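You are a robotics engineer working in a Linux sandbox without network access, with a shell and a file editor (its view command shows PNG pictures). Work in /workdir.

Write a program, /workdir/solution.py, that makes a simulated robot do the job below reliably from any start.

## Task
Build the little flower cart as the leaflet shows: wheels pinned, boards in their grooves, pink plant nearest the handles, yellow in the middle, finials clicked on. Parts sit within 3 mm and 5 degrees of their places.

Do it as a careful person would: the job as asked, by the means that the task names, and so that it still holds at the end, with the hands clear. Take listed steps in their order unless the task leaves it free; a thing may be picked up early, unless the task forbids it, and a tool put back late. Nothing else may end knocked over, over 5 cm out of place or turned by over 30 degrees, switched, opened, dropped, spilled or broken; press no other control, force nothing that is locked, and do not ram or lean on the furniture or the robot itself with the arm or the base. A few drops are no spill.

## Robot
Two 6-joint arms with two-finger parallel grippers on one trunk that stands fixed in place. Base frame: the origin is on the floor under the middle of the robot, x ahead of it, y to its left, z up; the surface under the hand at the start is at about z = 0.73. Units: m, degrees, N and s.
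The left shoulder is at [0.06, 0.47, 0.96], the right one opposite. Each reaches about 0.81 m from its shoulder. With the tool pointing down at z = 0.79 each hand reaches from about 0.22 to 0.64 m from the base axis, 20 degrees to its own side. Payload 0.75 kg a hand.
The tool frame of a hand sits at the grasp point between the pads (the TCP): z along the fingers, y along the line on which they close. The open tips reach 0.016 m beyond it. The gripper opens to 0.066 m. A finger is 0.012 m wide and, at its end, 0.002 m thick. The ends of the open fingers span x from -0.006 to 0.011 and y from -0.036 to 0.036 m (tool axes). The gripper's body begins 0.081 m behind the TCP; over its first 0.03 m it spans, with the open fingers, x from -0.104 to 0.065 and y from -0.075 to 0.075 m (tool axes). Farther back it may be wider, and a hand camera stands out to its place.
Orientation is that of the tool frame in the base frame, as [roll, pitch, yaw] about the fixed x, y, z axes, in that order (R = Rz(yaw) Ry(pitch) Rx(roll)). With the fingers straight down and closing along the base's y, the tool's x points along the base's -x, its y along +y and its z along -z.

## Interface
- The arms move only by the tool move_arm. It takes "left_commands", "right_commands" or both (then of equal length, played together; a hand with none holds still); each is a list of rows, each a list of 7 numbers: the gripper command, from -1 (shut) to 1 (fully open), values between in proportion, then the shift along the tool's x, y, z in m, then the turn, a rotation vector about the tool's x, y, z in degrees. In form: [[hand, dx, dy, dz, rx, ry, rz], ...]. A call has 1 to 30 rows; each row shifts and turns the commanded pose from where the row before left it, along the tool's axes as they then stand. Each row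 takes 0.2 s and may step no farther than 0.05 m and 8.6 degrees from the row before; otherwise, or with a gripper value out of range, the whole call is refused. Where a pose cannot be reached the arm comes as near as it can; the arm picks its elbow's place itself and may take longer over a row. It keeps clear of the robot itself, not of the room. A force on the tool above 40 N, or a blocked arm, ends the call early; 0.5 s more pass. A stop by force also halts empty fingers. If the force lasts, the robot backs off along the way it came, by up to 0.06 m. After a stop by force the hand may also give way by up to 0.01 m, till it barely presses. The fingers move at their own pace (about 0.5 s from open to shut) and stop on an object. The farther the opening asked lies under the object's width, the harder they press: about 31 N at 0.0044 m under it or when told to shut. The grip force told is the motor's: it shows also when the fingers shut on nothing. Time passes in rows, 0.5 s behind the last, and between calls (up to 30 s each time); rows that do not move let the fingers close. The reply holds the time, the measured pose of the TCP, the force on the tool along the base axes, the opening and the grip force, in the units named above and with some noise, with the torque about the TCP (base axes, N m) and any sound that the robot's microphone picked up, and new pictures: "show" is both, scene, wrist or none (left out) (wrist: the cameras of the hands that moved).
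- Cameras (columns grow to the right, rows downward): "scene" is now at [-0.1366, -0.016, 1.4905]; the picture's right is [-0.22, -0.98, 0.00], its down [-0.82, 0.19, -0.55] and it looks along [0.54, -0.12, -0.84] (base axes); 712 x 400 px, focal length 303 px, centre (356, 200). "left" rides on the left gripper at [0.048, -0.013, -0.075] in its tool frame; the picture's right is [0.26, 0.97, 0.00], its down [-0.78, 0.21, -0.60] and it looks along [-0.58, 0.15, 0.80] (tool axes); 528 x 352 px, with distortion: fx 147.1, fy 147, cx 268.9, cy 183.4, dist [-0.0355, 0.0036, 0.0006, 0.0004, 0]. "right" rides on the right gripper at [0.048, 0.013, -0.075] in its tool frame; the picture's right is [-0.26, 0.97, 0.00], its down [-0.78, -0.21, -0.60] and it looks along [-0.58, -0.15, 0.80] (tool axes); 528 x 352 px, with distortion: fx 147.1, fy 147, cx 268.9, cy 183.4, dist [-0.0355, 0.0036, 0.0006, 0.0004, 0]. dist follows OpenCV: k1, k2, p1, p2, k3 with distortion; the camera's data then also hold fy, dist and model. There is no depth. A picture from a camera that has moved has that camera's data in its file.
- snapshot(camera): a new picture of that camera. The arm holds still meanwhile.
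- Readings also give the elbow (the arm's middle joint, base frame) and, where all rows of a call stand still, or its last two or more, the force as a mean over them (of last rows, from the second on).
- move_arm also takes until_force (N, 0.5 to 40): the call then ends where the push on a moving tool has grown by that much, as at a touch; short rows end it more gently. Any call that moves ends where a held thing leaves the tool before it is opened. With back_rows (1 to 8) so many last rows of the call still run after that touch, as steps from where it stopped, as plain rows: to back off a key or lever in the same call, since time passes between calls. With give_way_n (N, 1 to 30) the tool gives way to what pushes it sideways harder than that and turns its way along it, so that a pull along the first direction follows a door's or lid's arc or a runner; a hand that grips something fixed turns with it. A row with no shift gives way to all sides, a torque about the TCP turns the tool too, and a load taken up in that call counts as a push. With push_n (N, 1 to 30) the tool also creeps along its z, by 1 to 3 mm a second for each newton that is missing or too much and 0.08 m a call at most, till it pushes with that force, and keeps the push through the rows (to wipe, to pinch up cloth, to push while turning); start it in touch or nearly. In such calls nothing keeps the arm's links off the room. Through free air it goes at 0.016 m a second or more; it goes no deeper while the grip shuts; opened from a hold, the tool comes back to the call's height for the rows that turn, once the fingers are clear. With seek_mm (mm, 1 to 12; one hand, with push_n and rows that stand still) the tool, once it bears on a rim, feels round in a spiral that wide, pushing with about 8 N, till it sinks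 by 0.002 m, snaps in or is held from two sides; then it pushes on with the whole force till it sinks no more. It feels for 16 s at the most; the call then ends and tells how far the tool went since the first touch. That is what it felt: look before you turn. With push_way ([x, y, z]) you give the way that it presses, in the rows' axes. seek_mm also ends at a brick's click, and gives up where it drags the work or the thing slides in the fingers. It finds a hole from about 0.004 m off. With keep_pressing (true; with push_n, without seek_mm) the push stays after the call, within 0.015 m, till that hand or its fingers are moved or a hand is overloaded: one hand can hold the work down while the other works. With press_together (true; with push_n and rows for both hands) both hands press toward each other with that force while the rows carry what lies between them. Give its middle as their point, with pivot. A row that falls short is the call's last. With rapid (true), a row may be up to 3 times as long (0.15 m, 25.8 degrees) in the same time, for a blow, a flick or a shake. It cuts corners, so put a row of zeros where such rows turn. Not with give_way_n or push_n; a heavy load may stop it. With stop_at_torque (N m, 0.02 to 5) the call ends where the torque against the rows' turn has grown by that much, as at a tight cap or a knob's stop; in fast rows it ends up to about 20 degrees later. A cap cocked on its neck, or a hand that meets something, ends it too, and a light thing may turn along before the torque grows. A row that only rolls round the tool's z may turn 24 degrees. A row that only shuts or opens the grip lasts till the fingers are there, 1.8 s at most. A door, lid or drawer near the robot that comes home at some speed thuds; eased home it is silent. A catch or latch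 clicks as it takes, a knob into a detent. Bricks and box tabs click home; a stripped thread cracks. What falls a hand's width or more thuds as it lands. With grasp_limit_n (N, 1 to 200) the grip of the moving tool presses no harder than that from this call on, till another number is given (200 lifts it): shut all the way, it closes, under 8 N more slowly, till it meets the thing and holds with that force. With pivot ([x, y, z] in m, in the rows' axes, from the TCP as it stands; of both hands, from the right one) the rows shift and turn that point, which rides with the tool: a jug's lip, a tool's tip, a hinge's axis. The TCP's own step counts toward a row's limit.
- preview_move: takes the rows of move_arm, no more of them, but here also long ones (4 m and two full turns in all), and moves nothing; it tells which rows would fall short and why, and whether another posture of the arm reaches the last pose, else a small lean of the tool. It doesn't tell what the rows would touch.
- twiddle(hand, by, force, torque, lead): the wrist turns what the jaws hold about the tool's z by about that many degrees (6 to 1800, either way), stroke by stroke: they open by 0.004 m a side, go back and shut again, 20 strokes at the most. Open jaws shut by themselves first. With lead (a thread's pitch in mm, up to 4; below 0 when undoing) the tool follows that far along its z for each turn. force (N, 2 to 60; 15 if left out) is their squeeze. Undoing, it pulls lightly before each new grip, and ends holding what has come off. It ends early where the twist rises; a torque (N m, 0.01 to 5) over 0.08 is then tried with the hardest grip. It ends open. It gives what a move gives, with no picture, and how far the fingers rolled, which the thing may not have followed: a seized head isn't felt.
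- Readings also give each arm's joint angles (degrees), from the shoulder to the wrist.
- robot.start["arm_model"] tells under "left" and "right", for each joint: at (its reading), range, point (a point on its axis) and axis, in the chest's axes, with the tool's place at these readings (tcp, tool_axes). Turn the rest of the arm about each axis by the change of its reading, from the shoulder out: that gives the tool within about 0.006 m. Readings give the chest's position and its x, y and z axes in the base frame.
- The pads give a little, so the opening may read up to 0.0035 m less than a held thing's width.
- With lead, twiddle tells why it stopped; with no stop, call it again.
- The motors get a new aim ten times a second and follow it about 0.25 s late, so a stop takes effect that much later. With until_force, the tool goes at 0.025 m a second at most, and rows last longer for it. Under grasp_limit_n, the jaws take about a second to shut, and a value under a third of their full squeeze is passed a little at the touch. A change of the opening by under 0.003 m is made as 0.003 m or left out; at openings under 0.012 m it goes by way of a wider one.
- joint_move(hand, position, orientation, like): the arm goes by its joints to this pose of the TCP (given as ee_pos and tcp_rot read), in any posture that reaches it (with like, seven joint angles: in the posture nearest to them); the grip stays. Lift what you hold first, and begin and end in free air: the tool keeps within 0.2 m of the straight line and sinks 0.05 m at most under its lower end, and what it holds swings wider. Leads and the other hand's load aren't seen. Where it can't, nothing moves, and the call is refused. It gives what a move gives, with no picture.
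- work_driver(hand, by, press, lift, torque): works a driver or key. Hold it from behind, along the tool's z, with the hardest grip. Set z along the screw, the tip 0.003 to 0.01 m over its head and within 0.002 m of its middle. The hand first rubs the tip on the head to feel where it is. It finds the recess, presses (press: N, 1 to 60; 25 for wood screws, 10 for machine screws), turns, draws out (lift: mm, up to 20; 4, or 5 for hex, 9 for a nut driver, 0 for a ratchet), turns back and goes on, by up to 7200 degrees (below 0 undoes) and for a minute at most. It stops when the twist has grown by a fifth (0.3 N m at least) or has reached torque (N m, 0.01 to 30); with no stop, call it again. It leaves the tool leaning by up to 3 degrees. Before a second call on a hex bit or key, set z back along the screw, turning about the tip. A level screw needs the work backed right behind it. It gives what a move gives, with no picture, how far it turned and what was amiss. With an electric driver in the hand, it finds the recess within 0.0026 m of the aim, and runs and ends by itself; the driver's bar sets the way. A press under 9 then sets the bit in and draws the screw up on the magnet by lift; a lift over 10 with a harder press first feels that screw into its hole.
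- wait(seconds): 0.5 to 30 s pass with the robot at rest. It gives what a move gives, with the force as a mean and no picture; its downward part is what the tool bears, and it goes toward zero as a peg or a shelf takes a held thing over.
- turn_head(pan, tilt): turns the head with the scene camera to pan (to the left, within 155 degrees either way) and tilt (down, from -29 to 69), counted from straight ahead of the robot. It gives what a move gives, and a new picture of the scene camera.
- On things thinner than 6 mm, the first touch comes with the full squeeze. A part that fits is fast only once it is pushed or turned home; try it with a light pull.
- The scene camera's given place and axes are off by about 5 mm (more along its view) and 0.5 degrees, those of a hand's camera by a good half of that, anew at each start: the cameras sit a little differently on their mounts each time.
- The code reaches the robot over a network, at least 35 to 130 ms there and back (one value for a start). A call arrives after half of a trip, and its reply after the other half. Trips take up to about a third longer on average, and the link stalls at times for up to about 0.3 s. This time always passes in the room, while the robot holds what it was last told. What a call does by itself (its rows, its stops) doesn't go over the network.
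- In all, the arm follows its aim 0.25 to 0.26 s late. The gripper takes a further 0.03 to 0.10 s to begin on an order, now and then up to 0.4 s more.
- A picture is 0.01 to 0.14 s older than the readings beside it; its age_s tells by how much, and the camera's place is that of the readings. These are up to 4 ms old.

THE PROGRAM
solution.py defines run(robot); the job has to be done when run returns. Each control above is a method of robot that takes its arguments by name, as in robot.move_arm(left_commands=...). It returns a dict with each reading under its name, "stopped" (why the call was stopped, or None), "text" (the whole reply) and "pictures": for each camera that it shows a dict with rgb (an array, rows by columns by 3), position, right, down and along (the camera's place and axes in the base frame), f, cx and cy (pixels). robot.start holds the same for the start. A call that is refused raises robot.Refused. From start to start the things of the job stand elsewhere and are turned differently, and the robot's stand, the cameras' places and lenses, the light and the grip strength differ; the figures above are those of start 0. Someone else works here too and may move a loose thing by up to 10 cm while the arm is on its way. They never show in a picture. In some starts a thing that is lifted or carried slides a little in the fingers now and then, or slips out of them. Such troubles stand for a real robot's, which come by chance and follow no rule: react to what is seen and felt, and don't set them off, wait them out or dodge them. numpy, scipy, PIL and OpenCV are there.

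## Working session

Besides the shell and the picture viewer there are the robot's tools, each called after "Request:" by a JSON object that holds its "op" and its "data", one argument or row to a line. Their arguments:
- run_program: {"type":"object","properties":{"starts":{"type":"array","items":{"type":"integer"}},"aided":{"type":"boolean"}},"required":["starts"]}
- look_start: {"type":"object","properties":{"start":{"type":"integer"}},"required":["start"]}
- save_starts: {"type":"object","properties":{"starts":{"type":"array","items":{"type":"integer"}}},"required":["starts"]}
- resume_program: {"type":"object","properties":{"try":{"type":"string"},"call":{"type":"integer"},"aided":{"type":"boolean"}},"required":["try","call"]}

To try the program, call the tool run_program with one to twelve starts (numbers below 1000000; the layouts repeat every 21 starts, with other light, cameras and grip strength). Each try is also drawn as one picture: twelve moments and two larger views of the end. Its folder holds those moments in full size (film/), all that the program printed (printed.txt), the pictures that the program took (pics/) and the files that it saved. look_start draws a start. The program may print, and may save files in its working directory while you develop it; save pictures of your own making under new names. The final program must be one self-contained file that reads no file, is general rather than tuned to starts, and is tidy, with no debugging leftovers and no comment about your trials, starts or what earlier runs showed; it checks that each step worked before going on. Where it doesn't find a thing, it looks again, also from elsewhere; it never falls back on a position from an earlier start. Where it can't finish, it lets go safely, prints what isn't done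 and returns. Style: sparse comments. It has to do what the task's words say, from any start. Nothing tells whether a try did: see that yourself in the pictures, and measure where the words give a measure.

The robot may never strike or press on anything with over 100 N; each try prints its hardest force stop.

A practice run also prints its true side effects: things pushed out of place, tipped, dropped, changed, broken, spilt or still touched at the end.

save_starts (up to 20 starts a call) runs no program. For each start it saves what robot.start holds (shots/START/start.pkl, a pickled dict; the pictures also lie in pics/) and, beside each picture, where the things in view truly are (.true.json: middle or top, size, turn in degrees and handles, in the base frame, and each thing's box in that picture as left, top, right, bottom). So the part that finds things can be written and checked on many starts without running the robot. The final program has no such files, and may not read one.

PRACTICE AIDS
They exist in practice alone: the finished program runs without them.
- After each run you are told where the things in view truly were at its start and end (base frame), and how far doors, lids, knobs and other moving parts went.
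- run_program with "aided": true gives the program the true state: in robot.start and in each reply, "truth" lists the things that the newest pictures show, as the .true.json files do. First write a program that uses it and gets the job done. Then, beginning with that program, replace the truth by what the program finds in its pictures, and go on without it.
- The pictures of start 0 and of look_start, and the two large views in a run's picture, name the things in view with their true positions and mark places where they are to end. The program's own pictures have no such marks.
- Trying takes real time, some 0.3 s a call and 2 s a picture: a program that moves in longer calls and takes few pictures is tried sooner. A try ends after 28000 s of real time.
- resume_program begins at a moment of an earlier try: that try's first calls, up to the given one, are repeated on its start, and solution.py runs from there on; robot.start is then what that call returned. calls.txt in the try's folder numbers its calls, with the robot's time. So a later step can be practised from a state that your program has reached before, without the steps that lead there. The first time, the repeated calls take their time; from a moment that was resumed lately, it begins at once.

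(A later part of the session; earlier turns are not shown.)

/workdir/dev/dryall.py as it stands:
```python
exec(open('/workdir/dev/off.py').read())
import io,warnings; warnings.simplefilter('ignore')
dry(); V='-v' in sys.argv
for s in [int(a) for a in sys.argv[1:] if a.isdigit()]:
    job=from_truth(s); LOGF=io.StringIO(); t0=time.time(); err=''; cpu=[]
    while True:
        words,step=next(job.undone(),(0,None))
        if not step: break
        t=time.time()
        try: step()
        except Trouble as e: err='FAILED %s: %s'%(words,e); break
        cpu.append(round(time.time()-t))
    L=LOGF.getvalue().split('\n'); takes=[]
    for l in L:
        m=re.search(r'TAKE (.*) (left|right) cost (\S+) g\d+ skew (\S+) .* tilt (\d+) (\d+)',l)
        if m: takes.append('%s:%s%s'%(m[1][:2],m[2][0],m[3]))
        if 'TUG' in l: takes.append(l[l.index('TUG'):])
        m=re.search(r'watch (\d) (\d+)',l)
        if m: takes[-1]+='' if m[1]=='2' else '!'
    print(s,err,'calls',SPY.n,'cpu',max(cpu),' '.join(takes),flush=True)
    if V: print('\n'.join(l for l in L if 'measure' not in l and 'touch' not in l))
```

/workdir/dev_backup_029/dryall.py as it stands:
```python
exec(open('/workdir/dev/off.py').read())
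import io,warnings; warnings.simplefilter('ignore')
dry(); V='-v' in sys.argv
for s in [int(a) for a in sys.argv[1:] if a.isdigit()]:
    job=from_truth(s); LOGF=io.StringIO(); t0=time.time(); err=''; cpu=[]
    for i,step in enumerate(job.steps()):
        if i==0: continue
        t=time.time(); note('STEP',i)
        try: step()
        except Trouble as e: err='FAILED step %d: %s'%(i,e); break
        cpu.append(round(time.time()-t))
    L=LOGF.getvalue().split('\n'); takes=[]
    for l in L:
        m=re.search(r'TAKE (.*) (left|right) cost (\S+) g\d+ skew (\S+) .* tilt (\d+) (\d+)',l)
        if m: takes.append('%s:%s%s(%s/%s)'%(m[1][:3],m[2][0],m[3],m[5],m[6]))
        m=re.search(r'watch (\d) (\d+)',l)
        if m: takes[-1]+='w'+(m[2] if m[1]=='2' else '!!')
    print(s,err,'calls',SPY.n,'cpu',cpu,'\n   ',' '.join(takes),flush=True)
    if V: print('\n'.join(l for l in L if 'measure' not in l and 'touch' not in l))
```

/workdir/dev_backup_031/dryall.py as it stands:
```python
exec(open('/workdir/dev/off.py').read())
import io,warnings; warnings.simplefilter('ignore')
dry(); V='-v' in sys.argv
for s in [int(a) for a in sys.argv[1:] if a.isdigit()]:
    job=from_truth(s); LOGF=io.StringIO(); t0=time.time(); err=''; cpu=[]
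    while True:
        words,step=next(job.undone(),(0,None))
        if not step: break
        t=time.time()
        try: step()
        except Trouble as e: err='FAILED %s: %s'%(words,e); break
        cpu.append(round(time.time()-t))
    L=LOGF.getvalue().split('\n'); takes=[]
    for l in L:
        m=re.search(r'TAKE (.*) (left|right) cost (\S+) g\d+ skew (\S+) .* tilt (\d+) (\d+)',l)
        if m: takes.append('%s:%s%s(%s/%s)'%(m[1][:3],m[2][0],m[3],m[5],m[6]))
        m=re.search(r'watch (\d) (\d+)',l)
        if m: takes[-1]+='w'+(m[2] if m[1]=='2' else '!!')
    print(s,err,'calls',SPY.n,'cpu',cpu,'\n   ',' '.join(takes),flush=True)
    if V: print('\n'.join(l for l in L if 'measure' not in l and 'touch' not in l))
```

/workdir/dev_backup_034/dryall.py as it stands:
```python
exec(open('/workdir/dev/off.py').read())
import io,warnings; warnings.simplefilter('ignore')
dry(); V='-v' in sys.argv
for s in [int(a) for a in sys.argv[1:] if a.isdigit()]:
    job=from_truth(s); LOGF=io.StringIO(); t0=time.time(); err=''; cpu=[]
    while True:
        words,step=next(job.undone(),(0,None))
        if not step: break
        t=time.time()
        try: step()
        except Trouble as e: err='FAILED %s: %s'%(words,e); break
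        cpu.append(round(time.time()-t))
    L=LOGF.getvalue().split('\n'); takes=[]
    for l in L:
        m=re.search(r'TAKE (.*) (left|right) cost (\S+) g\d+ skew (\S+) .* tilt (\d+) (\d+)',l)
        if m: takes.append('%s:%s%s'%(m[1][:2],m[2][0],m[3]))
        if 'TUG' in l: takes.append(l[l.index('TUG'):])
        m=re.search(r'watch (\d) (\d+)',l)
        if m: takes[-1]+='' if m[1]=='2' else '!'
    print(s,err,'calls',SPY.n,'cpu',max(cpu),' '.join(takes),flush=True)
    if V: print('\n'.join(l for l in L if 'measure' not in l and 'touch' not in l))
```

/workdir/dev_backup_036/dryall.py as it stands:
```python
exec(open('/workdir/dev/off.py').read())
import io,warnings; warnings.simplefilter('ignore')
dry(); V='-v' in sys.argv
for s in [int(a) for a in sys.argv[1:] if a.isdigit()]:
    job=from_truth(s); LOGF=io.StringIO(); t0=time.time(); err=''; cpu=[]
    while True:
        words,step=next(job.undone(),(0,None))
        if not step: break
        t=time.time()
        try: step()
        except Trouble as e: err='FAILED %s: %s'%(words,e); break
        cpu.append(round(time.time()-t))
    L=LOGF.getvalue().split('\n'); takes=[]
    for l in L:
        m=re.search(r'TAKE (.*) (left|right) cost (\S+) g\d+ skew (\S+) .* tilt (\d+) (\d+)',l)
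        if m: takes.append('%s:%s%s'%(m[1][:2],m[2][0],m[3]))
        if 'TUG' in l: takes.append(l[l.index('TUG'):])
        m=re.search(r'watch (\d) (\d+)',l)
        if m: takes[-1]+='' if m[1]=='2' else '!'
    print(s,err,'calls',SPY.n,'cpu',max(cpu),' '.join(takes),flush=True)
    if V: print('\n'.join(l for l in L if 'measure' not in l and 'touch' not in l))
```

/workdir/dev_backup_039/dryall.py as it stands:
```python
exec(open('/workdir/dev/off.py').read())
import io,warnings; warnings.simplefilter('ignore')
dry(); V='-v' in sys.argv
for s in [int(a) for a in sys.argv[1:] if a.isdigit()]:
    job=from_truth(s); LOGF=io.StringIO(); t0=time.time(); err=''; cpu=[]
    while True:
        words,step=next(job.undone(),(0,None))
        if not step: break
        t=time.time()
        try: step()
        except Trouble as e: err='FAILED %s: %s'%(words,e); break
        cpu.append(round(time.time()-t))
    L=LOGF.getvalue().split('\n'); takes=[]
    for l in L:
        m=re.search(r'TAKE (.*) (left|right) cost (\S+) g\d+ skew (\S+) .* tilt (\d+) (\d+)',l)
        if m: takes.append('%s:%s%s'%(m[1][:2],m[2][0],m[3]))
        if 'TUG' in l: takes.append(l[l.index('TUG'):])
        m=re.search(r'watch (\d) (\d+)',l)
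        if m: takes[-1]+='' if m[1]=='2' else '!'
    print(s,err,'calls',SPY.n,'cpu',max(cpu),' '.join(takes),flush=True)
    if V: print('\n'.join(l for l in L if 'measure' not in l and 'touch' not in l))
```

```bash
cd /workdir && (OMP_NUM_THREADS=1 timeout 500 python dev/dryall.py 3 13 > /tmp/dry.txt 2>&1 &) ; sed -n 1560,2090p solution.py
```

```text
            self.costs[arm][down] = arm.strain(self.stops(*down)).mean(0)
        return self.costs[arm]

    def check(self, arm, g, turn):
        if (arm, g, turn) in self.checked:
            return True
        self.checked.add((arm, g, turn))
        part, grasp = self.part, self.part.kind.grasps[g]
        at, backed, lifted = arm.postures(self.stops(g, turn))
        itself = [(t.shape, self.T @ inv(part.pose()) @ t.pose()) for t in arm.world.solids()
                  if t.rides_on(part) and (t is not part or t.shape not in (CHASSIS, WHEEL) and self.out is not DRAGGED)]
        if self.giver:
            itself += self.giver.bodies(self.T @ inv(part.T))
        gap = min(Room(arm, [part], itself, True).clearance(np.linspace(at, backed, 3), hand_beads(grasp.opening)),
                  Room(arm, [part], (), True).clearance(np.linspace(at, lifted, 4)[1:], hand_beads(grasp.width)))
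        self.costs[arm][g, turn] += np.inf if gap < -0.001 else (max(0.004 - gap, 0) / 0.003) ** 2
        return False


class InHand(Site):
    def __init__(self, arm):
        self.part, self.holder = arm.load, arm

    def cost(self, arm):
        return np.array([[0 if arm is self.holder and g is arm.grasp else np.inf] for g in self.part.kind.grasps])

    def check(self, arm, g, turn):
        return True


class Move:
    """The cheapest way for an arm to bring a part from one site to another."""

    def __init__(self, arm, source, target):
        self.arm, self.source, self.target, self.part = arm, source, target, source.part
        kind, tables = self.part.kind, (source.cost(arm), target.cost(arm))
        costs = kind.costs + tables[0].min(1) + tables[1].min(1)
        self.g = costs.argmin()
        self.cost, self.grasp, self.picks = costs[self.g], kind.grasps[self.g], [t[self.g].argmin() for t in tables]
        self.turns = kind.turns[self.picks]

    def checked(self):
        return all(site.check(self.arm, self.g, turn) for site, turn in zip((self.source, self.target), self.picks))


def cheapest(arms, routes, limit=40):
    """The moves of the best among routes (extra cost, [(source, target), ...]), or None."""
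    heap = sorted((extra, i) for i, (extra, _) in enumerate(routes))
    while heap:
        bound, i = heapq.heappop(heap)
        moves = [min((Move(arm, *leg) for arm in arms), key=lambda m: m.cost) for leg in routes[i][1]]
        cost = routes[i][0] + sum(m.cost for m in moves)
        if cost <= bound + 1e-9 and all(m.checked() for m in moves):
            return moves
        if cost < limit:
            heapq.heappush(heap, (cost, i))
    return None


def viewpoints(arm, target, near, far):
    """Poses of the tool whose camera shows a point past the fingers, with the directions of view and the distances."""
    rng, n = np.random.default_rng(2), 10000
    R = Rotation.from_euler('ZYZ', rng.random((n, 3)) * (360, 75, 360) + (0, 105, 0), degrees=True).as_matrix()
    down, distance = rng.uniform(5, 62, n) * DEG, rng.uniform(near, far, n)
    ray = unit(np.c_[-np.sin(down), rng.uniform(-0.6, 0.6, n) * down, np.cos(down)])
    fingers = [(shape, pose((0, s * WIDEST / 2, 0))) for s, shape in zip((-1, 1), FINGERS)]
    past = np.min([gaps(fingers, arm.mount[:3, 3] + ray * d, 0.14 * d) for d in (0.05, 0.07, 0.09, 0.105)], 0) > 0
    tools = np.tile(np.eye(4), (n, 1, 1))
    tools[:, :3, :3] = R
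    tools[:, :3, 3] = target - np.einsum('nij,nj->ni', R, arm.mount[:3, 3] + ray * distance[:, None])
    return tools[past], np.einsum('nij,nj->ni', R, ray)[past], distance[past]


# ---------------------------------------------------------------- finding and watching the parts

ON_TABLE = sigmas((10, 10, 0.1), (0.05, 0.05, 5))
RACKED = {'wheel rack': [(name, (x, y, z), R) for y in (-30, 30) for name, x, z, R in
                         (('wheel', -45, 52, rx(90)), ('pole', 65, 6, UPRIGHT), ('linch pin', 15, 27, UPRIGHT))],
          'board rack': [(name, (0, y, 25), UPRIGHT) for name, y in (('side board', -50), ('side board', 0), ('tail board', 50))]}


class Part(Thing):
    """A part of the kit. It is awry once it has fallen or slid, and may then lie or hang anyhow."""

    def __init__(self, world, name):
        self.kind, self.inspected, self.awry, self.last_seen = KINDS[name], False, False, None
        super().__init__(world, name, self.kind.shape)

    def middle(self):
        return put(self.pose(), self.shape.centre)

    def held(self):
        return isinstance(self.parent, Arm)

    def lose(self):
        self.last_seen = self.middle() if self.found() else self.last_seen
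        self.parent, self.T, self.inspected = None, None, False

    def unsettle(self):
        if self.held():
            self.loosen(sigmas((3, 0.2, 3), (1, 9, 1)), PAD)
        elif self.awry and not self.parent:
            self.loosen(sigmas(4, 6), self.middle())
        else:
            self.loosen(sigmas(1, min(0.1 / self.shape.radius, 2.5)) if self.parent else ON_TABLE / 2.5)

    def level(self):
        """Takes it as standing flat on the table again."""
        d = np.r_[0, 0, TABLE - self.T[2, 3], cross(self.T[:3, 2], EZ)]
        self.set(None, nudged(self.T, d), ON_TABLE / 10)


class Eyes:
    def __init__(self, robot):
        self.robot, self.world = robot, World()
        world = self.world
        self.arms = [Arm(world, robot, side) for side in ('left', 'right')]
        self.head = Thing(world, 'scene')
        Thing(world, 'plinth', PLINTH, T=pose((0, 0, TABLE)))
        self.leaflet = Thing(world, 'leaflet', LEAFLET)
        self.racks = [Part(world, name) for name in RACKED]
        self.parts = [Part(world, name) for name in ('canopy', 'chassis', *(c + ' plant' for c in PLANTS), 'finial', 'finial')]
        (self.canopy, self.cart), self.slots = self.parts[:2], leaflet_steps()
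        self.surveyed, self.chance = False, np.random.default_rng(0)
        for rack in self.racks:
            for name, place, R in RACKED[rack.name]:
                self.parts.append(Part(world, name))
                self.parts[-1].set(rack, pose(np.multiply(place, MM), R), sigmas((0.7, 0.7, 0.3), 1))

    def other(self, arm):
        return self.arms[arm is self.arms[0]]

    def loose(self):
        return [p for p in self.racks + self.parts if p.parent is None]

    def group(self, part):
        """A part with the larger things that ride on it."""
        return [part] + [p for p in self.parts if p is not part and p.rides_on(part) and p.shape.radius > 0.03]

    def route(self, arm, posture, more=(), effort=1500):
        return None if posture is None else Room(arm, more=more).route(posture, arm.beads(), effort)

    def go(self, arm, posture, more=()):
        way = self.route(arm, posture, more)
        if way is None:
            raise Trouble(f'no free way for the {arm.side} arm')
        arm.follow(way)

    def park(self, arm, more=()):
        posture = arm.reach(pose(arm.shoulder * (1, 1.17, 1) + (0.24, 0, 0.09), ry(180)))
        if abs(posture - arm.posture()).max() > 5:
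            self.go(arm, posture, more)
        arm.open_wide()

    def park_both(self, more=()):
        for arm in sorted(self.arms, key=lambda arm: arm.load is not None):
            self.park(arm, more)

    def sight(self, arm=None):
        camera = arm.camera if arm else self.head
        if arm:
            arm.call('wait', seconds=0.5)
        view = View(self.robot.snapshot(camera=camera.name)['pictures'][camera.name])
        if camera.T is None:
            camera.set(None, view.told, sigmas(5, 0.5))
        return Sight(self.world, camera, view)

    def look(self, arm, *parts):
        """A picture from a hand. The fingers and the larger things in it set the camera's place right."""
        sight = self.sight(arm)
        if not arm.load:
            sight.fit(*arm.fingers)
        marks = [p for p in self.racks + self.parts
                 if p.found() and p.shape.radius > 0.03 and not any(map(p.rides_on, self.arms))]
        marks = marks and list(itertools.compress(marks, sight.trace(*marks).edges.seen > 6))
        if marks:
            sight.fit(*marks, doubting=[arm, *marks])
        for part in self.loose():
            if part in sight.amiss and part.shape.radius > 0.09:
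                self.find_anew(part, sight)
        for part in parts:
            if part not in sight.found:
                sight.fit(part, doubting=[part])
        return sight

    def places(self, part, sight, near=None, room=0.002, least=0):
        """Where a picture may show a part, clear of other things, as (quality, middle, [(pose, doubt), ...]).

        What is awry may lie on or against another thing.
        """
        others, points = [p for p in self.racks + self.parts if p.found() and p is not part], skin(part.shape, 0.008, 0)[:, :3]
        riders, places = [(p.shape, p.T) for p in self.parts if p.parent is part], []
        supports = [(p, height) for p, height in zip((*self.racks, self.cart), (0.027, 0.018, 0.06)) if part.awry and p in others]
        rests = [rest for rest in part.kind.rests if part.awry or rest.cost < FALLEN]
        for quality, T, rest in Search(sight).find([(part.shape, pose())] + riders, rests, near, least, supports):
            middle = put(T, part.shape.centre)
            if all(gaps([(p.shape, p.pose())], middle[None], 0)[0] > (0.01 if p.name == part.name else room)
                   for p in others if p.name == part.name or not part.awry):
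                gap = gaps([(p.shape, p.pose()) for p in others], put(T, points), 0).min() if part.awry else 1
                if gap < -0.01 or gap > 0.012 and rest.cost == PROPPED:
                    continue
                if all(np.linalg.norm(place[1] - middle) > 0.012 for place in places):
                    places.append((quality, middle, []))
                best, _, rivals = min(places, key=lambda place: np.linalg.norm(place[1] - middle))
                if not rivals or quality > best - 0.25 and sight.camera is not self.head:
                    rivals.append((T, ON_TABLE + (gap < 0.012) * sigmas((0, 0, 8), (12, 12, 0))))
        return places

    def choose(self, part, sight, rivals):
        """Sets a part at that one of some (pose, doubt) which the edges bear out best; the first has an advantage."""
        def place(T, sigma):
            self.world.P = kept.copy()
            part.set(None, T, sigma)
            if part.shape.radius < 0.05:
                part.loosen(sigmas(0, (0, 0, 15)))
                sight.assume(part, 0.06)
            return sight.trace(*self.group(part))

        if part in (self.cart, *self.racks):
            rivals = [(T @ pose(R=R), sigma) for T, sigma in rivals for R in HALF]
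        kept = self.world.P
        first, *scores = [place(*rival).run(1000).score if rivals[1:] else 0 for rival in rivals]
        place(*rivals[np.argmax([1.08 * first + 0.7, *scores])])

    def find(self, part, sight, near=None):
        """Searches a picture for a part on the table."""
        part.lose()
        close = sight.camera is not self.head
        for quality, _, rivals in self.places(part, sight, near, 0.002 if close else 0.01)[:3]:
            self.choose(part, sight, rivals[:6])
            fits = sight.fit(part)
            hidden, alike = sight.around(part) if part.shape.radius < 0.03 else (0, 0)
            if alike < 0.1 and (fits or not close) and sight.presence(part) + quality > (0.25 if close or not fits else 0.14):
                part.inspected = close and hidden < 0.2
                self.world.strangers = [s for s in self.world.strangers if s.distance(part.middle()[None])[0] > 0.005]
                return True
        part.T = None
        return False

    def find_anew(self, part, sight):
        """Searches for a thing that seems to have shifted; it keeps its place unless another is found."""
        T = part.T
        if not self.find(part, sight):
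            part.set(None, T, ON_TABLE / 2)

    def glance(self):
        """Checks from the head that the loose things are where they were, and searches for the others."""
        sight = self.sight()
        for part in self.loose():
            if part.found():
                presence, fit = sight.presence(part), sight.trace(*self.group(part)).run(300)
                if presence < -0.1 or fit.seen > 40 and fit.match < 0.45 and presence < 0.4:
                    part.lose()
                elif fit.seen > 40 and fit.match < 0.3:
                    self.find_anew(part, sight)
        for part in self.loose():
            if not part.found():
                self.find(part, sight)
        return sight

    def overview(self):
        self.park_both()
        sight = self.glance()
        self.world.strangers = Search(sight).strangers()
        return sight

    def views(self, arm, target, near, far, room, cost):
        """Postures with a free view of a point: the best for each of eight sides."""
        tools, ways, distance = viewpoints(arm, target, near, far)
        cost = cost(ways) + arm.strain(tools) * 0.4 + distance / 0.03
        k = np.flatnonzero(cost < np.inf)
        if not len(k):
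            return []
        points = np.einsum('nij,mj->nmi', tools[k, :3], np.c_[OUTPOSTS, np.ones(len(OUTPOSTS))]).reshape(-1, 3)
        gap = np.minimum(gaps(room.bodies, points, 0), points[:, 2] - TABLE).reshape(len(k), -1).min(1)
        k = k[gap > 0.022]
        sides, balls, found = np.arctan2(ways[k, 1], ways[k, 0]) // (np.pi / 4), hand_beads(WIDEST), []
        for side in np.unique(sides):
            for i in sorted(k[sides == side], key=cost.take)[:25]:
                free = cast(room.bodies, target - ways[i] * distance[i], ways[i:i + 1])[0][0] > distance[i] - 0.03
                if free and room.clearance([arm.postures(tools[i])], balls) > 0.015:
                    found.append((cost[i], arm.postures(tools[i])))
                    break
        return sorted(found, key=lambda view: view[0])

    def peer(self, point, arms=None, near=0.14, side=np.zeros(3)):
        """A look at a point from above, or rather from one side, with the hand that gets there best; None if none does."""
        views = [(cost, i, posture) for i, arm in enumerate(self.arms) if arm in (arms or self.arms) and not arm.load
                 for cost, posture in self.views(arm, point, near, 0.3, Room(arm, alone=True),
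                                                 lambda ways: 6 * ways @ (EZ + side))]
        for _, i, posture in sorted(views, key=lambda view: view[0])[:3]:
            self.park(self.arms[1 - i])
            way = self.route(self.arms[i], posture)
            if way:
                self.arms[i].follow(way)
                self.arms[i].open_wide()
                return self.look(self.arms[i])
        return None

    def foresee(self, arm, posture, things, measure):
        """What a measure of doubt would come to after a picture of the things from this posture."""
        world, kept = self.world, (arm.q, arm.drift, self.world.P.copy(), None)
        arm.stands_at(chain(arm.shoulder, posture - arm.offsets)[2])
        for thing in things:
            Sight(world, arm.camera, arm.view).assume(thing)
        doubt = measure()
        arm.q, arm.drift, world.P, arm.known = kept
        return doubt

    def find_leaflet(self, sight):
        """It leans at the far side of the table. If it is not made out, it counts among the strangers."""
        self.leaflet.T, foot = None, Shape([box(WHITE, (0, 3), (-210, 210), (0, 60))])
        for _, T, _ in Search(sight).find([(foot, pose()), (LEAFLET, pose())], [Rest(UPRIGHT, 1)]):
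            if T[0, 3] > 0.68:
                self.leaflet.set(None, T, sigmas((15, 25, 0.1), (0.05, 2, 2)))
                sight.fit(self.leaflet)
                break

    def survey(self):
        self.park_both([(Shape([box(UNKNOWN, (200, 900), (-600, 600), (730, 900))]), pose())])
        self.robot.turn_head(pan=0, tilt=42)
        self.find_leaflet(self.overview())
        evidence = collections.Counter()
        for arm, rack in zip(self.arms, self.racks[::-1]):
            for thing, near in ((self.cart, 0.24), (rack, 0.2), (rack, 0.14)):
                sight = thing.found() and self.peer(thing.middle(), [arm], near)
                if sight:
                    self.shows(thing, sight, thing.middle())
                for part in self.racks + self.parts if sight else ():
                    if part.found() and (part in sight.found or part.parent in sight.found):
                        evidence[part] += sight.presence(part)
        for part, seen in evidence.items():
            part.inspected = seen > 0.3 and part.found()
            if part.parent and seen < -0.25:
                part.lose()
        for part in self.loose():
            with contextlib.suppress(Missing):
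                if not part.found():
                    self.inspect(part)
        self.surveyed = True

    def sits(self, part, holder, T, least=0.05):
        """Whether close looks show a part at T on a rack or on the cart."""
        part.set(holder, T, sigmas(1, 1.5))
        evidence = 0
        for side in (0 * EX, 0.7 * EY, -0.7 * EY):
            sight = self.peer(part.middle(), side=side)
            if sight:
                if part not in sight.found and part.shape.radius > 0.03:
                    sight.fit(part, doubting=[part])
                belied = part in sight.amiss and part not in sight.found
                evidence += min(sight.presence(part), -0.15 if belied else 1)
            if abs(evidence) > 0.3:
                break
        part.inspected = evidence > least
        if not part.inspected:
            part.parent = part.T = None
        return part.inspected

    def shows(self, part, sight, place):
        """Whether a close picture shows a part on the table near a place."""
        if part not in sight.found or sight.presence(part) < 0.3:
            return self.find(part, sight, place)
        if part in (self.cart, *self.racks):
            self.choose(part, sight, [(part.T, ON_TABLE / 4)])
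            sight.fit(*self.group(part))
        part.inspected = True
        return True

    def aslant(self, slope):
        return slope * rz(self.chance.uniform(0, 360))[:, 0]

    def borne_out(self, part, sight):
        """Whether a part that is awry, and may be propped up anyhow, looks right from another side too."""
        for _ in range(3 * (part.awry and part.shape.radius > 0.03)):
            place = part.middle()
            side = rz(110) @ unit((sight.eye() - place) * (1, 1, 0))
            sight = self.peer(place, near=0.13 + part.shape.radius * 0.6, side=0.7 * side)
            if not sight or (part in sight.found or sight.fit(part, doubting=[part])) and sight.presence(part) > 0.35:
                break
            if not self.find(part, sight, place):
                return False
        return True

    def lies(self, part, place):
        """Whether close looks show a part on the table near a place."""
        for slope in (0.1, 0.5):
            sight = self.peer(place, near=0.13 + part.shape.radius * 0.6, side=self.aslant(slope))
            if sight and self.shows(part, sight, place) and part.inspected:
                return self.borne_out(part, sight)
        part.inspected = bool(sight) and part.found()
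        return part.inspected

    def stowed(self, part):
        """Whether a missing part is in a free place of its rack, or in its slot if it was last seen there."""
        places = [(rack, pose(np.multiply(place, MM), R))
                  for rack in self.racks for name, place, R in RACKED[rack.name] if name == part.name]
        if self.cart.found() and part.last_seen is not None:
            places += [(self.cart, slot.T) for slot in self.slots if slot.name == part.name
                       and np.linalg.norm(put(self.cart.pose(), slot.T[:3, 3]) - part.last_seen) < 0.03 + part.shape.radius]
        for holder, T in places:
            self.inspect(holder)
            taken = any(p.found() and p.name == part.name and np.linalg.norm((p.pose() - holder.pose() @ T)[:3, 3]) < 0.015
                        for p in self.parts)
            if not taken and self.sits(part, holder, T):
                return True
        return False

    def inspect(self, part):
        """Makes sure of a part from close by; searches for it if it is not there."""
        if part.held():
            return
        if part.parent:
            self.inspect(part.parent)
        if part.found() and (part.inspected or
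                             (self.sits(part, part.parent, part.T) if part.parent else self.lies(part, part.middle()))):
            return
        hint = part.last_seen
        for attempt in range(2):
            sight = self.overview()
            if part.found() and self.lies(part, part.middle()):
                return
            part.lose()
            part.last_seen = hint
            if not attempt and hint is not None and self.stowed(part):
                return
        leads = [middle[:2] for _, middle, _ in self.places(part, sight, room=-0.003, least=-0.15)]
        places = lattice((0.3, 0.48, 0.66), (-0.2, -0.4, 0, 0.2, 0.4, 0.56))
        if hint is not None:
            leads, places = [hint[:2], *leads], sorted(places, key=lambda place: np.linalg.norm(place - hint[:2]))
        for place in [*leads[:5], *places]:
            sight = self.peer(np.r_[place, TABLE + 0.01], near=0.18, side=self.aslant(0.25))
            if sight and self.find(part, sight):
                if self.borne_out(part, sight) if part.inspected else self.lies(part, part.middle()):
                    return
            part.lose()
        part.last_seen = hint
        if not self.stowed(part):
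            raise Missing(f'the {part.name} is not to be seen')


# ---------------------------------------------------------------- putting a part into its place

class Fitting:
    """Brings the part that an arm holds into its slot. Places are told as shifts of the part's tips from home."""

    def __init__(self, job, arm, slot, spin):
        self.job, self.arm, self.slot, self.part, self.cart = job, arm, slot, arm.load, job.cart
        self.base = job.canopy if slot.name == 'finial' else job.cart
        self.home = slot.T @ spin
        if self.base is not job.cart:
            self.home = pose((np.sign(self.base.T[0, 0] * slot.T[0, 3]) * 0.109, 0, 0.061), self.base.T[:3, :3].T) @ spin
        self.out, self.tips, self.cameras = slot.out, put(self.home, self.part.kind.tips), [arm]
        self.shifts = self.locate()

    def locate(self):
        return put(inv(self.base.pose()) @ self.part.pose(), self.part.kind.tips) - self.tips

    def across(self, shifts):
        return np.linalg.norm(shifts - (shifts @ self.out)[..., None] * self.out, axis=-1)

    def tool(self, shifts):
        shifts, span, middle = np.broadcast_to(shifts, self.tips.shape), self.tips[-1] - self.tips[0], self.tips.mean(0)
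        d = np.r_[shifts.mean(0), cross(span, shifts[-1] - shifts[0]) / max(span @ span, 1e-9)]
        return self.base.pose() @ nudged(pose(middle), d) @ pose(-middle) @ self.home @ inv(self.part.T)

    def doubt(self):
        T, spread, out = self.part.pose(), self.part.doubt(self.base), self.base.pose()[:3, :3] @ self.out
        tips = [(np.eye(3) - 0.6 * np.outer(out, out)) @ carried(T, pose(p))[:3] for p in put(T, self.part.kind.tips)]
        return np.sqrt(np.mean([np.trace(M @ spread @ M.T) for M in tips]))

    def watch(self):
        """Brings the free hand to where its camera tells most."""
        job, arm, other = self.job, self.arm, self.job.other(self.arm)
        tools = [self.tool(self.out * h) for h in (self.slot.depth, 0)] + [self.tool(0) @ pose((0, 0, -arm.grasp.back))]
        moving = [body for T in tools for body in arm.bodies(T)]
        target = put(self.base.pose(), self.tips.mean(0) + self.out * (self.slot.depth + 0.008))
        views = job.views(other, target, 0.1, 0.3, Room(other, more=moving), lambda ways: -2 * ways[:, 2])
        rated = [(job.foresee(other, q, (self.base, self.part), self.doubt) / 0.0001 + cost / 6, i)
                 for i, (cost, q) in enumerate(views)]
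        for rating, i in sorted(rated):
            helps = rating - views[i][0] / 6 < 0.85 * self.doubt() / 0.0001
            way = helps and job.route(other, views[i][1], moving, 60)
            if way:
                other.follow(way)
                self.cameras.append(other)
                return

    def measure(self, touched=False):
        """Looks at the part and the cart. A touch may have shifted or tipped the cart and turned the part in the fingers."""
        self.arm.check_hold()
        self.cart.loosen(sigmas((2.5, 2.5, 0.5), (1.5, 0.7, 1.2)) if touched else ON_TABLE / 20)
        if touched:
            self.part.loosen(sigmas((0.5, 0.05, 0.5), (0.5, 2, 0.5)), PAD)
        seen, group = False, self.job.group(self.cart)
        for arm in self.cameras:
            sight = self.job.sight(arm)
            seen |= bool(sight.fit(*group, doubting=[self.cart]))
            sight.fit(self.part, doubting=[self.part])
        self.shifts = self.locate()
        if touched:
            self.cart.level()
        if not seen:
            self.cart.inspected = False
            raise Trouble('the cart is not where it was')

    def gates(self):
        """For each stage of the way in: the tips' shifts at the first touch, and the tips that touch."""
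        mouth = np.tile(self.out * self.slot.depth, (len(self.tips), 1))
        if 'board' not in self.slot.name:
            return [(mouth, np.ones(len(mouth), bool))]
        along, lead = unit(self.tips[1] - self.tips[0]), 0.008 * self.out
        return [(mouth + 0.001 * along + [0 * lead, lead], np.array([True, False])),
                (mouth - 0.0004 * along - [lead, 0 * lead], np.array([False, True]))]

    def entries(self, mouth, leading):
        """Taps the leading tips at the opening, farther and farther off the aim; yields whenever they go in."""
        arm, slot = self.arm, self.slot
        for attempt in range(24):
            aside = rz(137.5 * attempt)[:2, 0] * slot.play * 0.6 * np.sqrt(attempt % 12)
            goal = mouth + np.outer(leading, frame(self.out)[:, :2] @ aside)
            arm.glide(self.tool(goal + self.out * 0.004))
            self.measure()
            for again in range(6):
                for height in (0.004, 0.0027, 0.0014)[again == 0:]:
                    arm.glide(self.tool(goal + self.out * height))
                if self.across(self.locate() - goal)[leading].max() < max(slot.play / 2.5, 0.0003) * (1 + again / 4):
                    break
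            for height in (-0.001, -0.004):
                arm.glide(self.tool(goal + self.out * height), free=False)
            self.measure(True)
```

```bash
cd /workdir && sed -n 2090,2614p solution.py
```

```text
            self.measure(True)
            beyond = (self.shifts - mouth)[leading]
            if (beyond @ self.out).max() < -0.002 and self.across(beyond).max() < 0.004:
                yield
        self.part.awry = True
        raise Trouble(f'the {slot.name} does not go in')

    def height(self):
        return (self.shifts @ self.out).max()

    def push_home(self):
        """Whether the part goes all the way in, or so far that it drops home when let go."""
        wheel, heights = self.slot.name == 'wheel', [np.inf, np.inf, self.height()]
        while heights[-1] > self.slot.slack:
            if len(heights) > 10 or heights[-3] - heights[-1] < 0.001 and not wheel:
                return heights[-1] < (0.0013 if wheel else 0.0035)
            self.arm.glide(self.tool(self.out * max(heights[-1] - 0.022, -0.0007 if wheel else 0.0004)), 0.005, False)
            self.measure(True)
            heights.append(self.height())
        return True

    def seat(self):
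        """Takes the part to be in its slot: a wheel stays where it is on the axle, the others drop home."""
        axial = (self.shifts @ self.out).mean() if self.slot.name == 'wheel' else 0
        self.part.set(self.base, shifted(self.home, self.out * axial), sigmas(0.6, min(0.003 / self.part.shape.radius ** 2, 2)))
        return self.part.T

    def proud(self):
        return (self.locate() @ self.out).max() > self.slot.slack + 0.0009

    def release(self):
        job, part, slot, seated = self.job, self.part, self.slot, self.seat()
        slot.part, slot.fast, part.last_seen = part, False, part.middle()
        job.let_go(self.arm)
        self.cart.loosen(ON_TABLE / 5)
        evidence = sum(job.look(arm, part).presence(part) for arm in self.cameras)
        job.park(job.other(self.arm))
        if (evidence < 0.15 or self.proud()) and not job.sits(part, self.base, seated):
            raise Trouble(f'the {slot.name} has not stayed in its place')
        if self.proud() and slot.redone < 2:
            slot.part, slot.redone = None, slot.redone + 1
            raise Trouble(f'the {slot.name} is not home')

    def run(self):
        self.part.loosen(sigmas((1, 0.05, 1), (0.3, 3, 0.3)), PAD)
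        self.cart.loosen(ON_TABLE / 5)
        for rider in self.job.group(self.cart)[1:]:
            rider.loosen(sigmas(0.3, 0.2))
        self.job.look(self.arm, self.part)
        if self.doubt() > self.slot.play / 2.5:
            self.watch()
        self.measure()
        try:
            *first, last = (self.entries(*gate) for gate in self.gates())
            for entries in first:
                next(entries)
            if not any(self.push_home() for _ in itertools.islice(last, 4)):
                self.part.awry = True
                raise Trouble(f'the {self.slot.name} sticks')
        except Trouble:
            with contextlib.suppress(Trouble):
                if self.arm.load:
                    self.arm.check_hold()
                    self.arm.glide(self.tool(self.out * (self.slot.depth + self.slot.clear)), 0.005, False)
            if not self.arm.load and self.height() < self.slot.depth:
                self.seat()
            raise
        self.release()


# ---------------------------------------------------------------- the job

HANDED = ('wheel', 'side board', 'tail board', 'pole')  # these are passed from hand to hand if they lie the wrong way


class Job(Eyes):
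    def __init__(self, robot):
        super().__init__(robot)
        self.station, self.checked, self.tugged = None, False, np.zeros(3)

    def source(self, part):
        if part.held():
            return InHand(part.parent)
        out = EZ * 0.02
        if part.parent in self.racks:
            out[2] += part.parent.shape.high[2] + TABLE - put(part.pose(), part.shape.hull)[:, 2].min()
        elif part.parent:
            slot = min((s for s in self.slots if s.name == part.name),
                       key=lambda s: np.linalg.norm(self.slot_site(part, s).T - part.pose(), axis=0)[3])
            out = self.slot_site(part, slot).out
        return Site(part, part.pose(), out, True)

    def zone(self, T):
        """The room that the cart and the work on it take up."""
        return Shape([box(UNKNOWN, (-168, 128), (-62, 62), (0, 100)), box(UNKNOWN, (-10, 90), (-130, 130), (0, 100))]), T

    def spots(self, part, keep_free, count):
        """Bare places on the table that are easy to reach, with their costs."""
        points = np.c_[lattice(np.arange(24, 58, 2), np.arange(-40, 50, 2)) / 100, np.full(17 * 45, TABLE + 0.01)]
        bodies = Room(self.arms[0], [part], keep_free, True).bodies
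        room = np.min([shape.distance(put(inv(T), points)) for shape, T in bodies], 0) - part.shape.radius
        handy = (0.33, 0.25), (0.33, -0.25), (0.22, 0)
        cost = np.min([(np.linalg.norm(points[:, :2] - spot, axis=1) / 0.12) ** 2 for spot in handy], 0)
        cost += (np.minimum(room - 0.04, 0) / 0.02) ** 2
        cost[room < 0.005] = np.inf
        spots = []
        while len(spots) < count and cost.min() < np.inf:
            spots.append((cost.min(), points[cost.argmin()] * (1, 1, 0)))
            cost[np.linalg.norm(points - points[cost.argmin()], axis=1) < 0.07] = np.inf
        return spots

    def resting_sites(self, part, keep_free, count):
        return [(cost + rest.cost, Site(part, T, EZ * 0.025), Site(part, T, EZ * 0.02, True))
                for cost, spot in self.spots(part, keep_free, count) for rest in part.kind.rests if rest.cost < FALLEN
                for T in pose(spot) @ rest.poses(part.shape, 20)]

    def slot_site(self, part, slot):
        cart = self.cart.pose()
        return Site(part, cart @ slot.T, cart[:3, :3] @ slot.out * (slot.depth + slot.clear), slot=slot)

    def grip(self, move):
        """Closes the fingers on a part; returns the pose of the tool that was aimed at."""
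        arm, part, grasp = move.arm, move.part, move.grasp
        base = part.parent if isinstance(part.parent, Part) else part

        def aim(back):
            return part.pose() @ move.turns[0] @ grasp.T @ pose((0, 0, -back))

        if not part.held():
            self.park(self.other(arm))
        arm.jaws(grasp.opening)
        self.go(arm, arm.reach(aim(grasp.back)))
        for back in (grasp.back - 0.02, 0):
            base.loosen(ON_TABLE / 8)
            sight = self.look(arm, part)
            if sight.presence(part) < (-0.1 if any(t.rides_on(base) for t in sight.found) else 0.4):
                part.inspected = base.inspected = False
                raise Trouble(f'the {part.name} is not where it was')
            arm.glide(aim(back))
        arm.grasp = grasp
        arm.jaws(grasp.width - 0.002 if part in self.racks else 0)
        if not -SQUEEZE < arm.gap - grasp.width < 0.003 + abs(grasp.skew) * 0.0003:
            self.let_go(arm)
            part.inspected = False
            raise Trouble(f'missed the {part.name}')
        return aim(0)

    def take(self, move):
        arm, part, holder, aim = move.arm, move.part, move.part.parent, self.grip(move)
        d = offset(pose(PAD), inv(arm.pose()) @ aim @ pose(PAD)) * (1, 0, 1, 0, 1, 0)
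        part.set(arm, nudged(pose(PAD), d) @ pose(-PAD) @ inv(move.grasp.held), sigmas((1, 0.3, 0.8), (1.5, 3, 1.5)), PAD)
        arm.load, arm.mishaps, part.awry = part, 0, False
        arm.servo.weigh(0.2 + 10 * part.shape.radius)
        for slot in self.slots:
            slot.part = None if slot.part is part else slot.part
        if holder in self.arms:
            self.let_go(holder)
            self.park(holder)
        elif holder:
            holder.loosen(ON_TABLE / 5)
        arm.glide(shifted(arm.pose(), move.source.out), 0.008, holder is None)

    def let_go(self, arm):
        arm.load = None
        arm.servo.weigh(0.02)
        arm.jaws(arm.grasp.opening)
        arm.glide(arm.pose() @ pose((0, 0, -arm.grasp.back)))

    def set_down(self, arm, goal):
        part = arm.load
        self.look(arm, part)
        for height in (*np.arange(0.022, 0.009, -0.003)[:5 * part.awry], 0.007, 0.004, 0.0015, -0.001):
            tool = shifted(goal, EZ * height) @ inv(part.T)
            arm.glide(tool, 0.008, height > 0.005 and not part.awry)
            if arm.miss(tool, PAD)[2] < -0.002:
                break
        part.set(None, shifted(goal, (part.pose() - goal)[:3, 3] * (1, 1, 0)), ON_TABLE / 3)
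        self.let_go(arm)
        self.look(arm, part)
        if part.awry:
            part.lose()

    def carry(self, move):
        if move.arm.load is None:
            self.take(move)
        goal = move.target.T @ move.turns[1]
        self.go(move.arm, move.arm.reach(shifted(goal, move.target.out) @ inv(move.part.T)))
        return goal

    def best(self, routes):
        moves = cheapest(self.arms, routes)
        if moves is None:
            raise Trouble(f'no hand can get at the {routes[0][1][0][0].part.name}' if routes else 'the table is full')
        return moves[0]

    def set_aside(self, part, keep_free):
        self.inspect(part)
        source = self.source(part)
        move = self.best([(cost, [(source, site)]) for cost, site, _ in self.resting_sites(part, keep_free, 10)])
        self.set_down(move.arm, self.carry(move))

    def cart_ways(self, station):
        """Ways for the chassis to the station, turning either way round, early, late or all along."""
        T = self.cart.pose()
        d, turning = offset(T, station)[:3], wrap(heading(station[:3, 0]) - heading(T[:3, 0]))
        for by, early in itertools.product((turning, turning - 360 * np.sign(turning)), (1, 0.3, 3)):
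            if abs(by) < 215:
                steps = np.linspace(0, 1, 3 + int(abs(by) / 7 + np.linalg.norm(d) * 40))
                yield abs(by) * DEG + (early != 1) / 4, [pose(T[:3, 3] + d * k ** early, rz(by * k) @ T[:3, :3]) for k in steps]

    def large(self, besides):
        things = [t for t in self.world.solids() if t.shape.radius > 0.09 and t.parent is None and t is not besides]
        return [(t.shape, t.pose()) for t in things] + [(shape, pose()) for shape in self.world.strangers]

    def in_the_way(self, keep_free):
        return [part for part in self.loose() if part.found() and part.shape.radius < 0.09
                and gaps(keep_free, part.middle()[None], part.shape.radius)[0] < 0.005]

    def choose_station(self):
        """The way, past the racks and the canopy, to where both hands can work on the cart."""
        fixed = self.large(self.cart)
        outline, zone, best = skin(CHASSIS, 0.03, 0)[:, :3], skin(self.zone(None)[0], 0.03, 0)[:, :3], (np.inf, None)
        xs, ys, yaws = (0.35, 0.365, 0.38), (0, -0.01, 0.01, -0.02, 0.02, -0.04), (-90, -80, -100, -70, -110)
        for x, y, yaw in itertools.product(xs, ys, yaws):
            T = pose((x, y, TABLE), rz(yaw))
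            for cost, way in self.cart_ways(T):
                cost += ((x - 0.35) / 0.02) ** 2 + (y / 0.025) ** 2 + ((yaw + 90) / 12) ** 2
                if cost < best[0]:
                    points = np.concatenate([put(U, outline) for U in way[1:]] + [put(T, zone)])
                    cost += (max(0.012 - gaps(fixed, points, 0).min(), 0) / 0.004) ** 2
                    best = min(best, (cost, way), key=lambda option: option[0])
        return best[1]

    def bring_cart(self):
        """Sets aside what stands in the way and shifts the chassis, just above the table, to where it is built."""
        self.overview()
        self.inspect(self.cart)
        way = self.choose_station()
        keep_free = [(CHASSIS, T) for T in way] + [self.zone(way[-1])]
        for part in self.in_the_way(keep_free):
            self.set_aside(part, keep_free)
        turning = sum(abs(offset(A, B)[5]) for A, B in zip(way, way[1:]))
        for leg in np.array_split(np.array(way[1:]), 1 + int(turning / DEG / 105)):
            lift = EZ * 0.005
            move = self.best([(0, [(Site(self.cart, self.cart.pose(), lift, True), Site(self.cart, leg[-1], lift))])])
            self.take(move)
            for T in leg:
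                move.arm.glide(shifted(T, lift) @ inv(self.cart.T), 0.02)
            self.set_down(move.arm, leg[-1])
        self.station = way[-1]

    def routes(self, parts, slot):
        """The ways to the slot: straight there, or with a new hold after a stop on the table or in the other pin hole."""
        routes, holes = [], [s for s in self.slots if s is not slot and s.name == slot.name == 'linch pin' and not s.filled()]
        for part in parts:
            source, target = self.source(part), self.slot_site(part, slot)
            routes.append((0, [(source, target)]))
            if part.name not in HANDED and part is not self.canopy:
                stops = self.resting_sites(part, [self.zone(self.cart.pose())], 8)
                routes += [(4 + cost, [(source, down), (up, target)]) for cost, down, up in stops]
                for hole in (self.slot_site(part, s) for s in holes):
                    routes.append((8, [(source, hole), (hole, target)]))
                    routes += [(12 + cost, [(source, down), (up, hole), (hole, target)]) for cost, down, up in stops]
        return routes

    def hand_over(self, part, slot):
        """Picks up a part that lies the wrong way and holds it out to the other hand; returns that hand's move."""
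        if not part.held():
            source = self.source(part)
            self.take(self.best([(0, [(source, source)])]))
        giver, target, routes = part.parent, self.slot_site(part, slot), []
        for bearing, tilt, roll in itertools.product((60, 90, 120), (35, 50, 65), range(0, 360, 30)):
            tool = pose((0.38, 0, 1.02), rz(-bearing * np.sign(giver.shoulder[1])) @ ry(180 - tilt) @ rz(roll))
            if giver.strain(tool) < 10:
                routes.append((giver.strain(tool), [(Site(part, tool @ part.T, EZ * 0.005, True, giver=giver), target)]))
        move = self.best(routes)
        self.park(move.arm)
        self.go(giver, giver.reach(move.source.T @ inv(part.T)))
        part.unsettle()
        self.look(giver, part)
        return move

    def drag(self, part, goal):
        """The ways to drag a large thing: held itself, or towed by a pole that stands in it if it will follow in line."""
        by, handles = offset(part.T, goal)[:3], [(0, part)]
        for pole in self.parts:
            if pole.parent is part and pole.name == 'pole':
                line = unit(offset(part.T, pole.pose())[:3])
                handles += [(6, pole)] * bool(by @ line > 0 and np.linalg.norm(cross(by, line)) < 0.018)
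        return [(cost, [(Site(handle, handle.pose(), DRAGGED, True), Site(handle, shifted(handle.pose(), by), DRAGGED, True))])
                for cost, handle in handles]

    def crowding(self, part, goal, sparing):
        """The room that a large thing sweeps on its way to a goal, and the small things in it."""
        swept = [(part.shape, T) for T in np.linspace(part.T, goal, 4)[1:]]
        return swept, [other for other in self.in_the_way(swept) if other is not sparing]

    def tug(self, part, goal, sparing=None):
        """Drags a large thing over the table."""
        swept, others = self.crowding(part, goal, sparing)
        for other in others:
            self.set_aside(other, swept + [self.zone(self.cart.pose())])
        by, move = offset(part.pose(), goal)[:3], self.best(self.drag(part, goal))
        self.grip(move)
        before = part.T
        move.arm.glide(shifted(move.arm.pose(), by + DRAGGED), 0.008, False)
        part.set(None, shifted(before, by), ON_TABLE / 2)
        self.let_go(move.arm)
        self.look(move.arm, part)
        if part in self.racks:
            self.tugged = self.tugged + offset(before, part.T)[:3]

    def tugs(self, part, sparing):
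        """The places that a large thing can be dragged to, with their costs."""
        around = self.large(part) + [self.zone(self.cart.pose())] * (part is not self.cart)
        around += [(sparing.shape, sparing.pose())] * (sparing.parent is None and sparing is not part)
        outline = skin(part.shape, 0.01, 0)[:, :3]
        least = min(gaps(around, put(part.T, outline), 0).min(), 0.004)
        for R in ROUND[::3]:
            for length in (0.025, 0.05, 0.075, 0.1):
                goal = shifted(part.T, R[:, 0] * length)
                if gaps(around, put(goal, outline), 0).min() < least:
                    break
                yield 0.5 + 4 * (part is self.cart) + length / 0.04 + 1.5 * len(self.crowding(part, goal, sparing)[1]), goal

    def access(self, part, other=None, T=None):
        """How hard a part is to get at, or would be with another thing at T."""
        other = other or self.head
        kept, other.T = other.T, T
        source = self.source(part)
        moves = cheapest(self.arms, [(0, [(source, source)])], 10 + 2 * part.kind.costs.max())
        other.T = kept
        return moves[0].cost if moves else 99

    def clear_way(self, part):
        """Helps the hands get at a part: sets aside a small thing, or drags a large one. Returns whether it did."""
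        options, rack = [(self.access(part) - 4.5, None)], self.racks[0]
        if options[0][0] < 1:
            return False
        keep_free = [self.zone(self.cart.pose()), (Shape([Ball(UNKNOWN, (0, 0, 0), 120)]), pose(part.middle()))]
        on_top = part.parent is None and put(part.T, part.shape.hull)[:, 2].min() > TABLE + 0.012
        for other in self.parts + [rack]:
            if not other.found() or np.linalg.norm(other.middle() - part.middle()) > other.shape.radius + 0.12:
                continue
            if other is not part and other.shape.radius < 0.06 and other.parent in (None, rack):
                options.append((self.access(part, other), functools.partial(self.set_aside, other, keep_free)))
            elif other in (rack, self.canopy, self.cart) and other.parent is None and not on_top:
                for cost, goal in sorted(self.tugs(other, part), key=lambda tug: tug[0]):
                    bound = min(option[0] for option in options)
                    cost += self.access(part, other, goal) if cost < bound else 0
                    if cost < bound and cheapest(self.arms, self.drag(other, goal)):
                        options.append((cost, functools.partial(self.tug, other, goal, part)))
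        action = min(options, key=lambda option: option[0])[1]
        if action:
            action()
            part.inspected &= not part.awry
        return bool(action)

    def put_rack_back(self):
        self.inspect(self.racks[0])
        self.tug(self.racks[0], shifted(self.racks[0].T, -self.tugged))
        self.checked = False

    def fill(self, slot):
        self.glance()
        self.inspect(self.cart)
        slot.part = None
        for _ in range(8):
            fixed = [s.part for s in self.slots if s.filled() and (s is not self.slots[3] or slot is not self.slots[2])]
            parts = [p for p in self.parts if p.name == slot.name and p not in fixed]
            parts = [p for p in parts if p.held()] or [p for p in parts if p.rides_on(self.cart)] or parts
            for part in parts:
                self.inspect(part)
            part = parts[0]
            if not part.held():
                part = min(parts, key=self.access)
                if self.clear_way(part):
                    continue
            moves = cheapest(self.arms, self.routes(parts, slot))
            if not moves and part.name not in HANDED:
                self.set_aside(part, [self.zone(self.cart.pose())])
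                continue
            move = moves[0] if moves else self.hand_over(part, slot)
            goal = self.carry(move)
            if move.target.slot:
                return Fitting(self, move.arm, move.target.slot, move.turns[1]).run()
            self.set_down(move.arm, goal)
        raise Trouble(f'no good hold on the {slot.name}')

    def straddle(self, arm, finial):
        """Sets the slightly parted fingertips on a finial, with the bulk of the hand turned away from the other one."""
        def tool(R, height):
            return pose(finial.pose()[:3, 3] + EZ * (0.0095 + height), R) @ pose(-PAD)

        outward = unit(finial.pose()[:2, 3] - self.canopy.pose()[:2, 3])
        R = min((R @ ry(180) for R in ROUND), key=lambda R: arm.strain(tool(R, 0.03)) + 3 * max(R[:2, 0] @ outward, 0))
        arm.jaws(0.013)
        self.go(arm, arm.reach(tool(R, 0.03)))
        for height in (0.01, 0.002):
            self.cart.loosen(ON_TABLE / 10)
            sight = self.look(arm, finial)
            if self.canopy not in sight.found or finial not in sight.found and sight.presence(finial) < 0:
                raise Trouble('a finial is not where it was')
            arm.glide(tool(R, height))
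        return arm.reach(tool(R, 0))

    def click_finials(self):
        """Presses the finials till they snap. The rear one is held down meanwhile, or the cart would tip."""
        slots = self.slots[-2:]
        arms = sorted(self.arms, key=lambda arm: np.linalg.norm(slots[0].part.middle() - arm.shoulder))
        postures = [self.straddle(arm, slot.part) for arm, slot in zip(arms, slots)]
        for arm, posture, slot in zip(arms, postures, slots):
            snaps = self.world.snaps
            for newtons in range(3, 30, 3):
                if slot is slots[1] and 0.7 * newtons > holding:
                    holding += 3
                    arms[0].press(postures[0], holding)
                arm.press(posture, newtons)
                arm.call('wait', seconds=0.5)
                slot.fast |= self.world.snaps > snaps
                if slot.fast:
                    break
            if slot is slots[0]:
                holding = newtons
        for arm, posture in zip(arms[::-1], postures[::-1]):
            with contextlib.suppress(Halted):
                arm.press(posture, 0)
            with contextlib.suppress(Halted):
                arm.jaws(0.03)
            arm.glide(shifted(arm.tool(posture), EZ * 0.03), free=False)
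        if not all(slot.fast for slot in slots):
            raise Trouble('a finial has not clicked')

    def check(self):
        """Looks at the finished cart from both sides; a part that is plainly missing is fitted anew.

        The plants are in the shade by now, and were seen in place before.
        """
        evidence = np.zeros(len(self.slots))
        for side in self.cart.pose()[:3, 1] * [[1], [-1]]:
            sight = self.peer(put(self.cart.pose(), (0.02, 0, 0.08)), near=0.2, side=1.2 * side)
            if not sight or not any(part.rides_on(self.cart) for part in sight.found):
                self.cart.inspected = False
                raise Trouble('the cart is not where it was')
            evidence += [sight.presence(slot.part) for slot in self.slots]
        for slot in itertools.compress(self.slots, evidence < -0.2):
            if 'plant' not in slot.name and not self.sits(slot.part, slot.part.parent, slot.part.T, -0.3):
                raise Trouble(f'a {slot.name} has come off')
        self.park_both()
        self.checked = True

    def astray(self):
        """Whether the cart has to be brought to its station, and can still be held by its tray."""
        if self.station is None or not self.cart.found():
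            return True
        off = offset(self.station, self.cart.pose())
        return (np.linalg.norm(off[:2]) > 0.03 or abs(off[5]) > 15 * DEG) and not self.slots[7].filled()

    def undone(self):
        """What is left to do, in order, as (words, action)."""
        if not self.surveyed:
            yield 'finding the parts', self.survey
        if self.astray():
            yield 'bringing the chassis within reach', self.bring_cart
        for slot in self.slots:
            if not slot.filled():
                yield f'fitting a {slot.name}', functools.partial(self.fill, slot)
        if not all(slot.fast for slot in self.slots[-2:]):
            yield 'clicking the finials on', self.click_finials
        if np.linalg.norm(self.tugged) > 0.03:
            yield 'putting the wheel rack back', self.put_rack_back
        if not self.checked:
            yield 'the last check', self.check

    def recover(self):
        """Takes the hands away from the work and finds out how things stand."""
        for arm in self.arms:
            arm.call('wait', seconds=1)
            with contextlib.suppress(Trouble):
                if arm.load:
                    arm.check_hold()
            if arm.pose()[2, 3] < TABLE + 0.27 and Room(arm).clearance([arm.posture()], arm.beads()) < 0.004:
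                with contextlib.suppress(Trouble):
                    arm.glide(shifted(arm.pose(), EZ * 0.03) if arm.load else arm.pose() @ pose((0, 0, -0.03)), free=False)
        for arm in self.arms:
            arm.mishaps += 1
            if arm.load and (arm.load.awry or arm.mishaps > 2):
                arm.load.awry = True
                arm.load.set(arm, inv(arm.grasp.held), sigmas(1, 1), PAD)
                self.park(self.other(arm))
                self.set_aside(arm.load, [self.zone(self.cart.pose())])
        self.overview()

    def build(self):
        failures, told, troubled = collections.Counter(), set(), False
        while max(failures.values(), default=0) < 12:
            words, action = next(self.undone(), ('', None))
            if action is None:
                return
            try:
                (self.recover if troubled and self.surveyed else action)()
                troubled = False
            except Exception as trouble:
                if str(trouble) not in told:
                    print(f'Trouble with {words}: {trouble}')
                told.add(str(trouble))
                failures[words], troubled = failures[words] + (4 if isinstance(trouble, Missing) else 1), True

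    def give_up(self):
        """Sets down what the hands hold and takes them away."""
        for arm in self.arms:
                if arm.load:
                    self.set_aside(arm.load, [])
                self.park(arm)


def run(robot):
    job = Job(robot)
    job.build()
    left = [words for words, _ in job.undone()]
    if left:
        job.give_up()
    print('Not done: ' + ', '.join(left) if left else 'The flower cart is built.')
```

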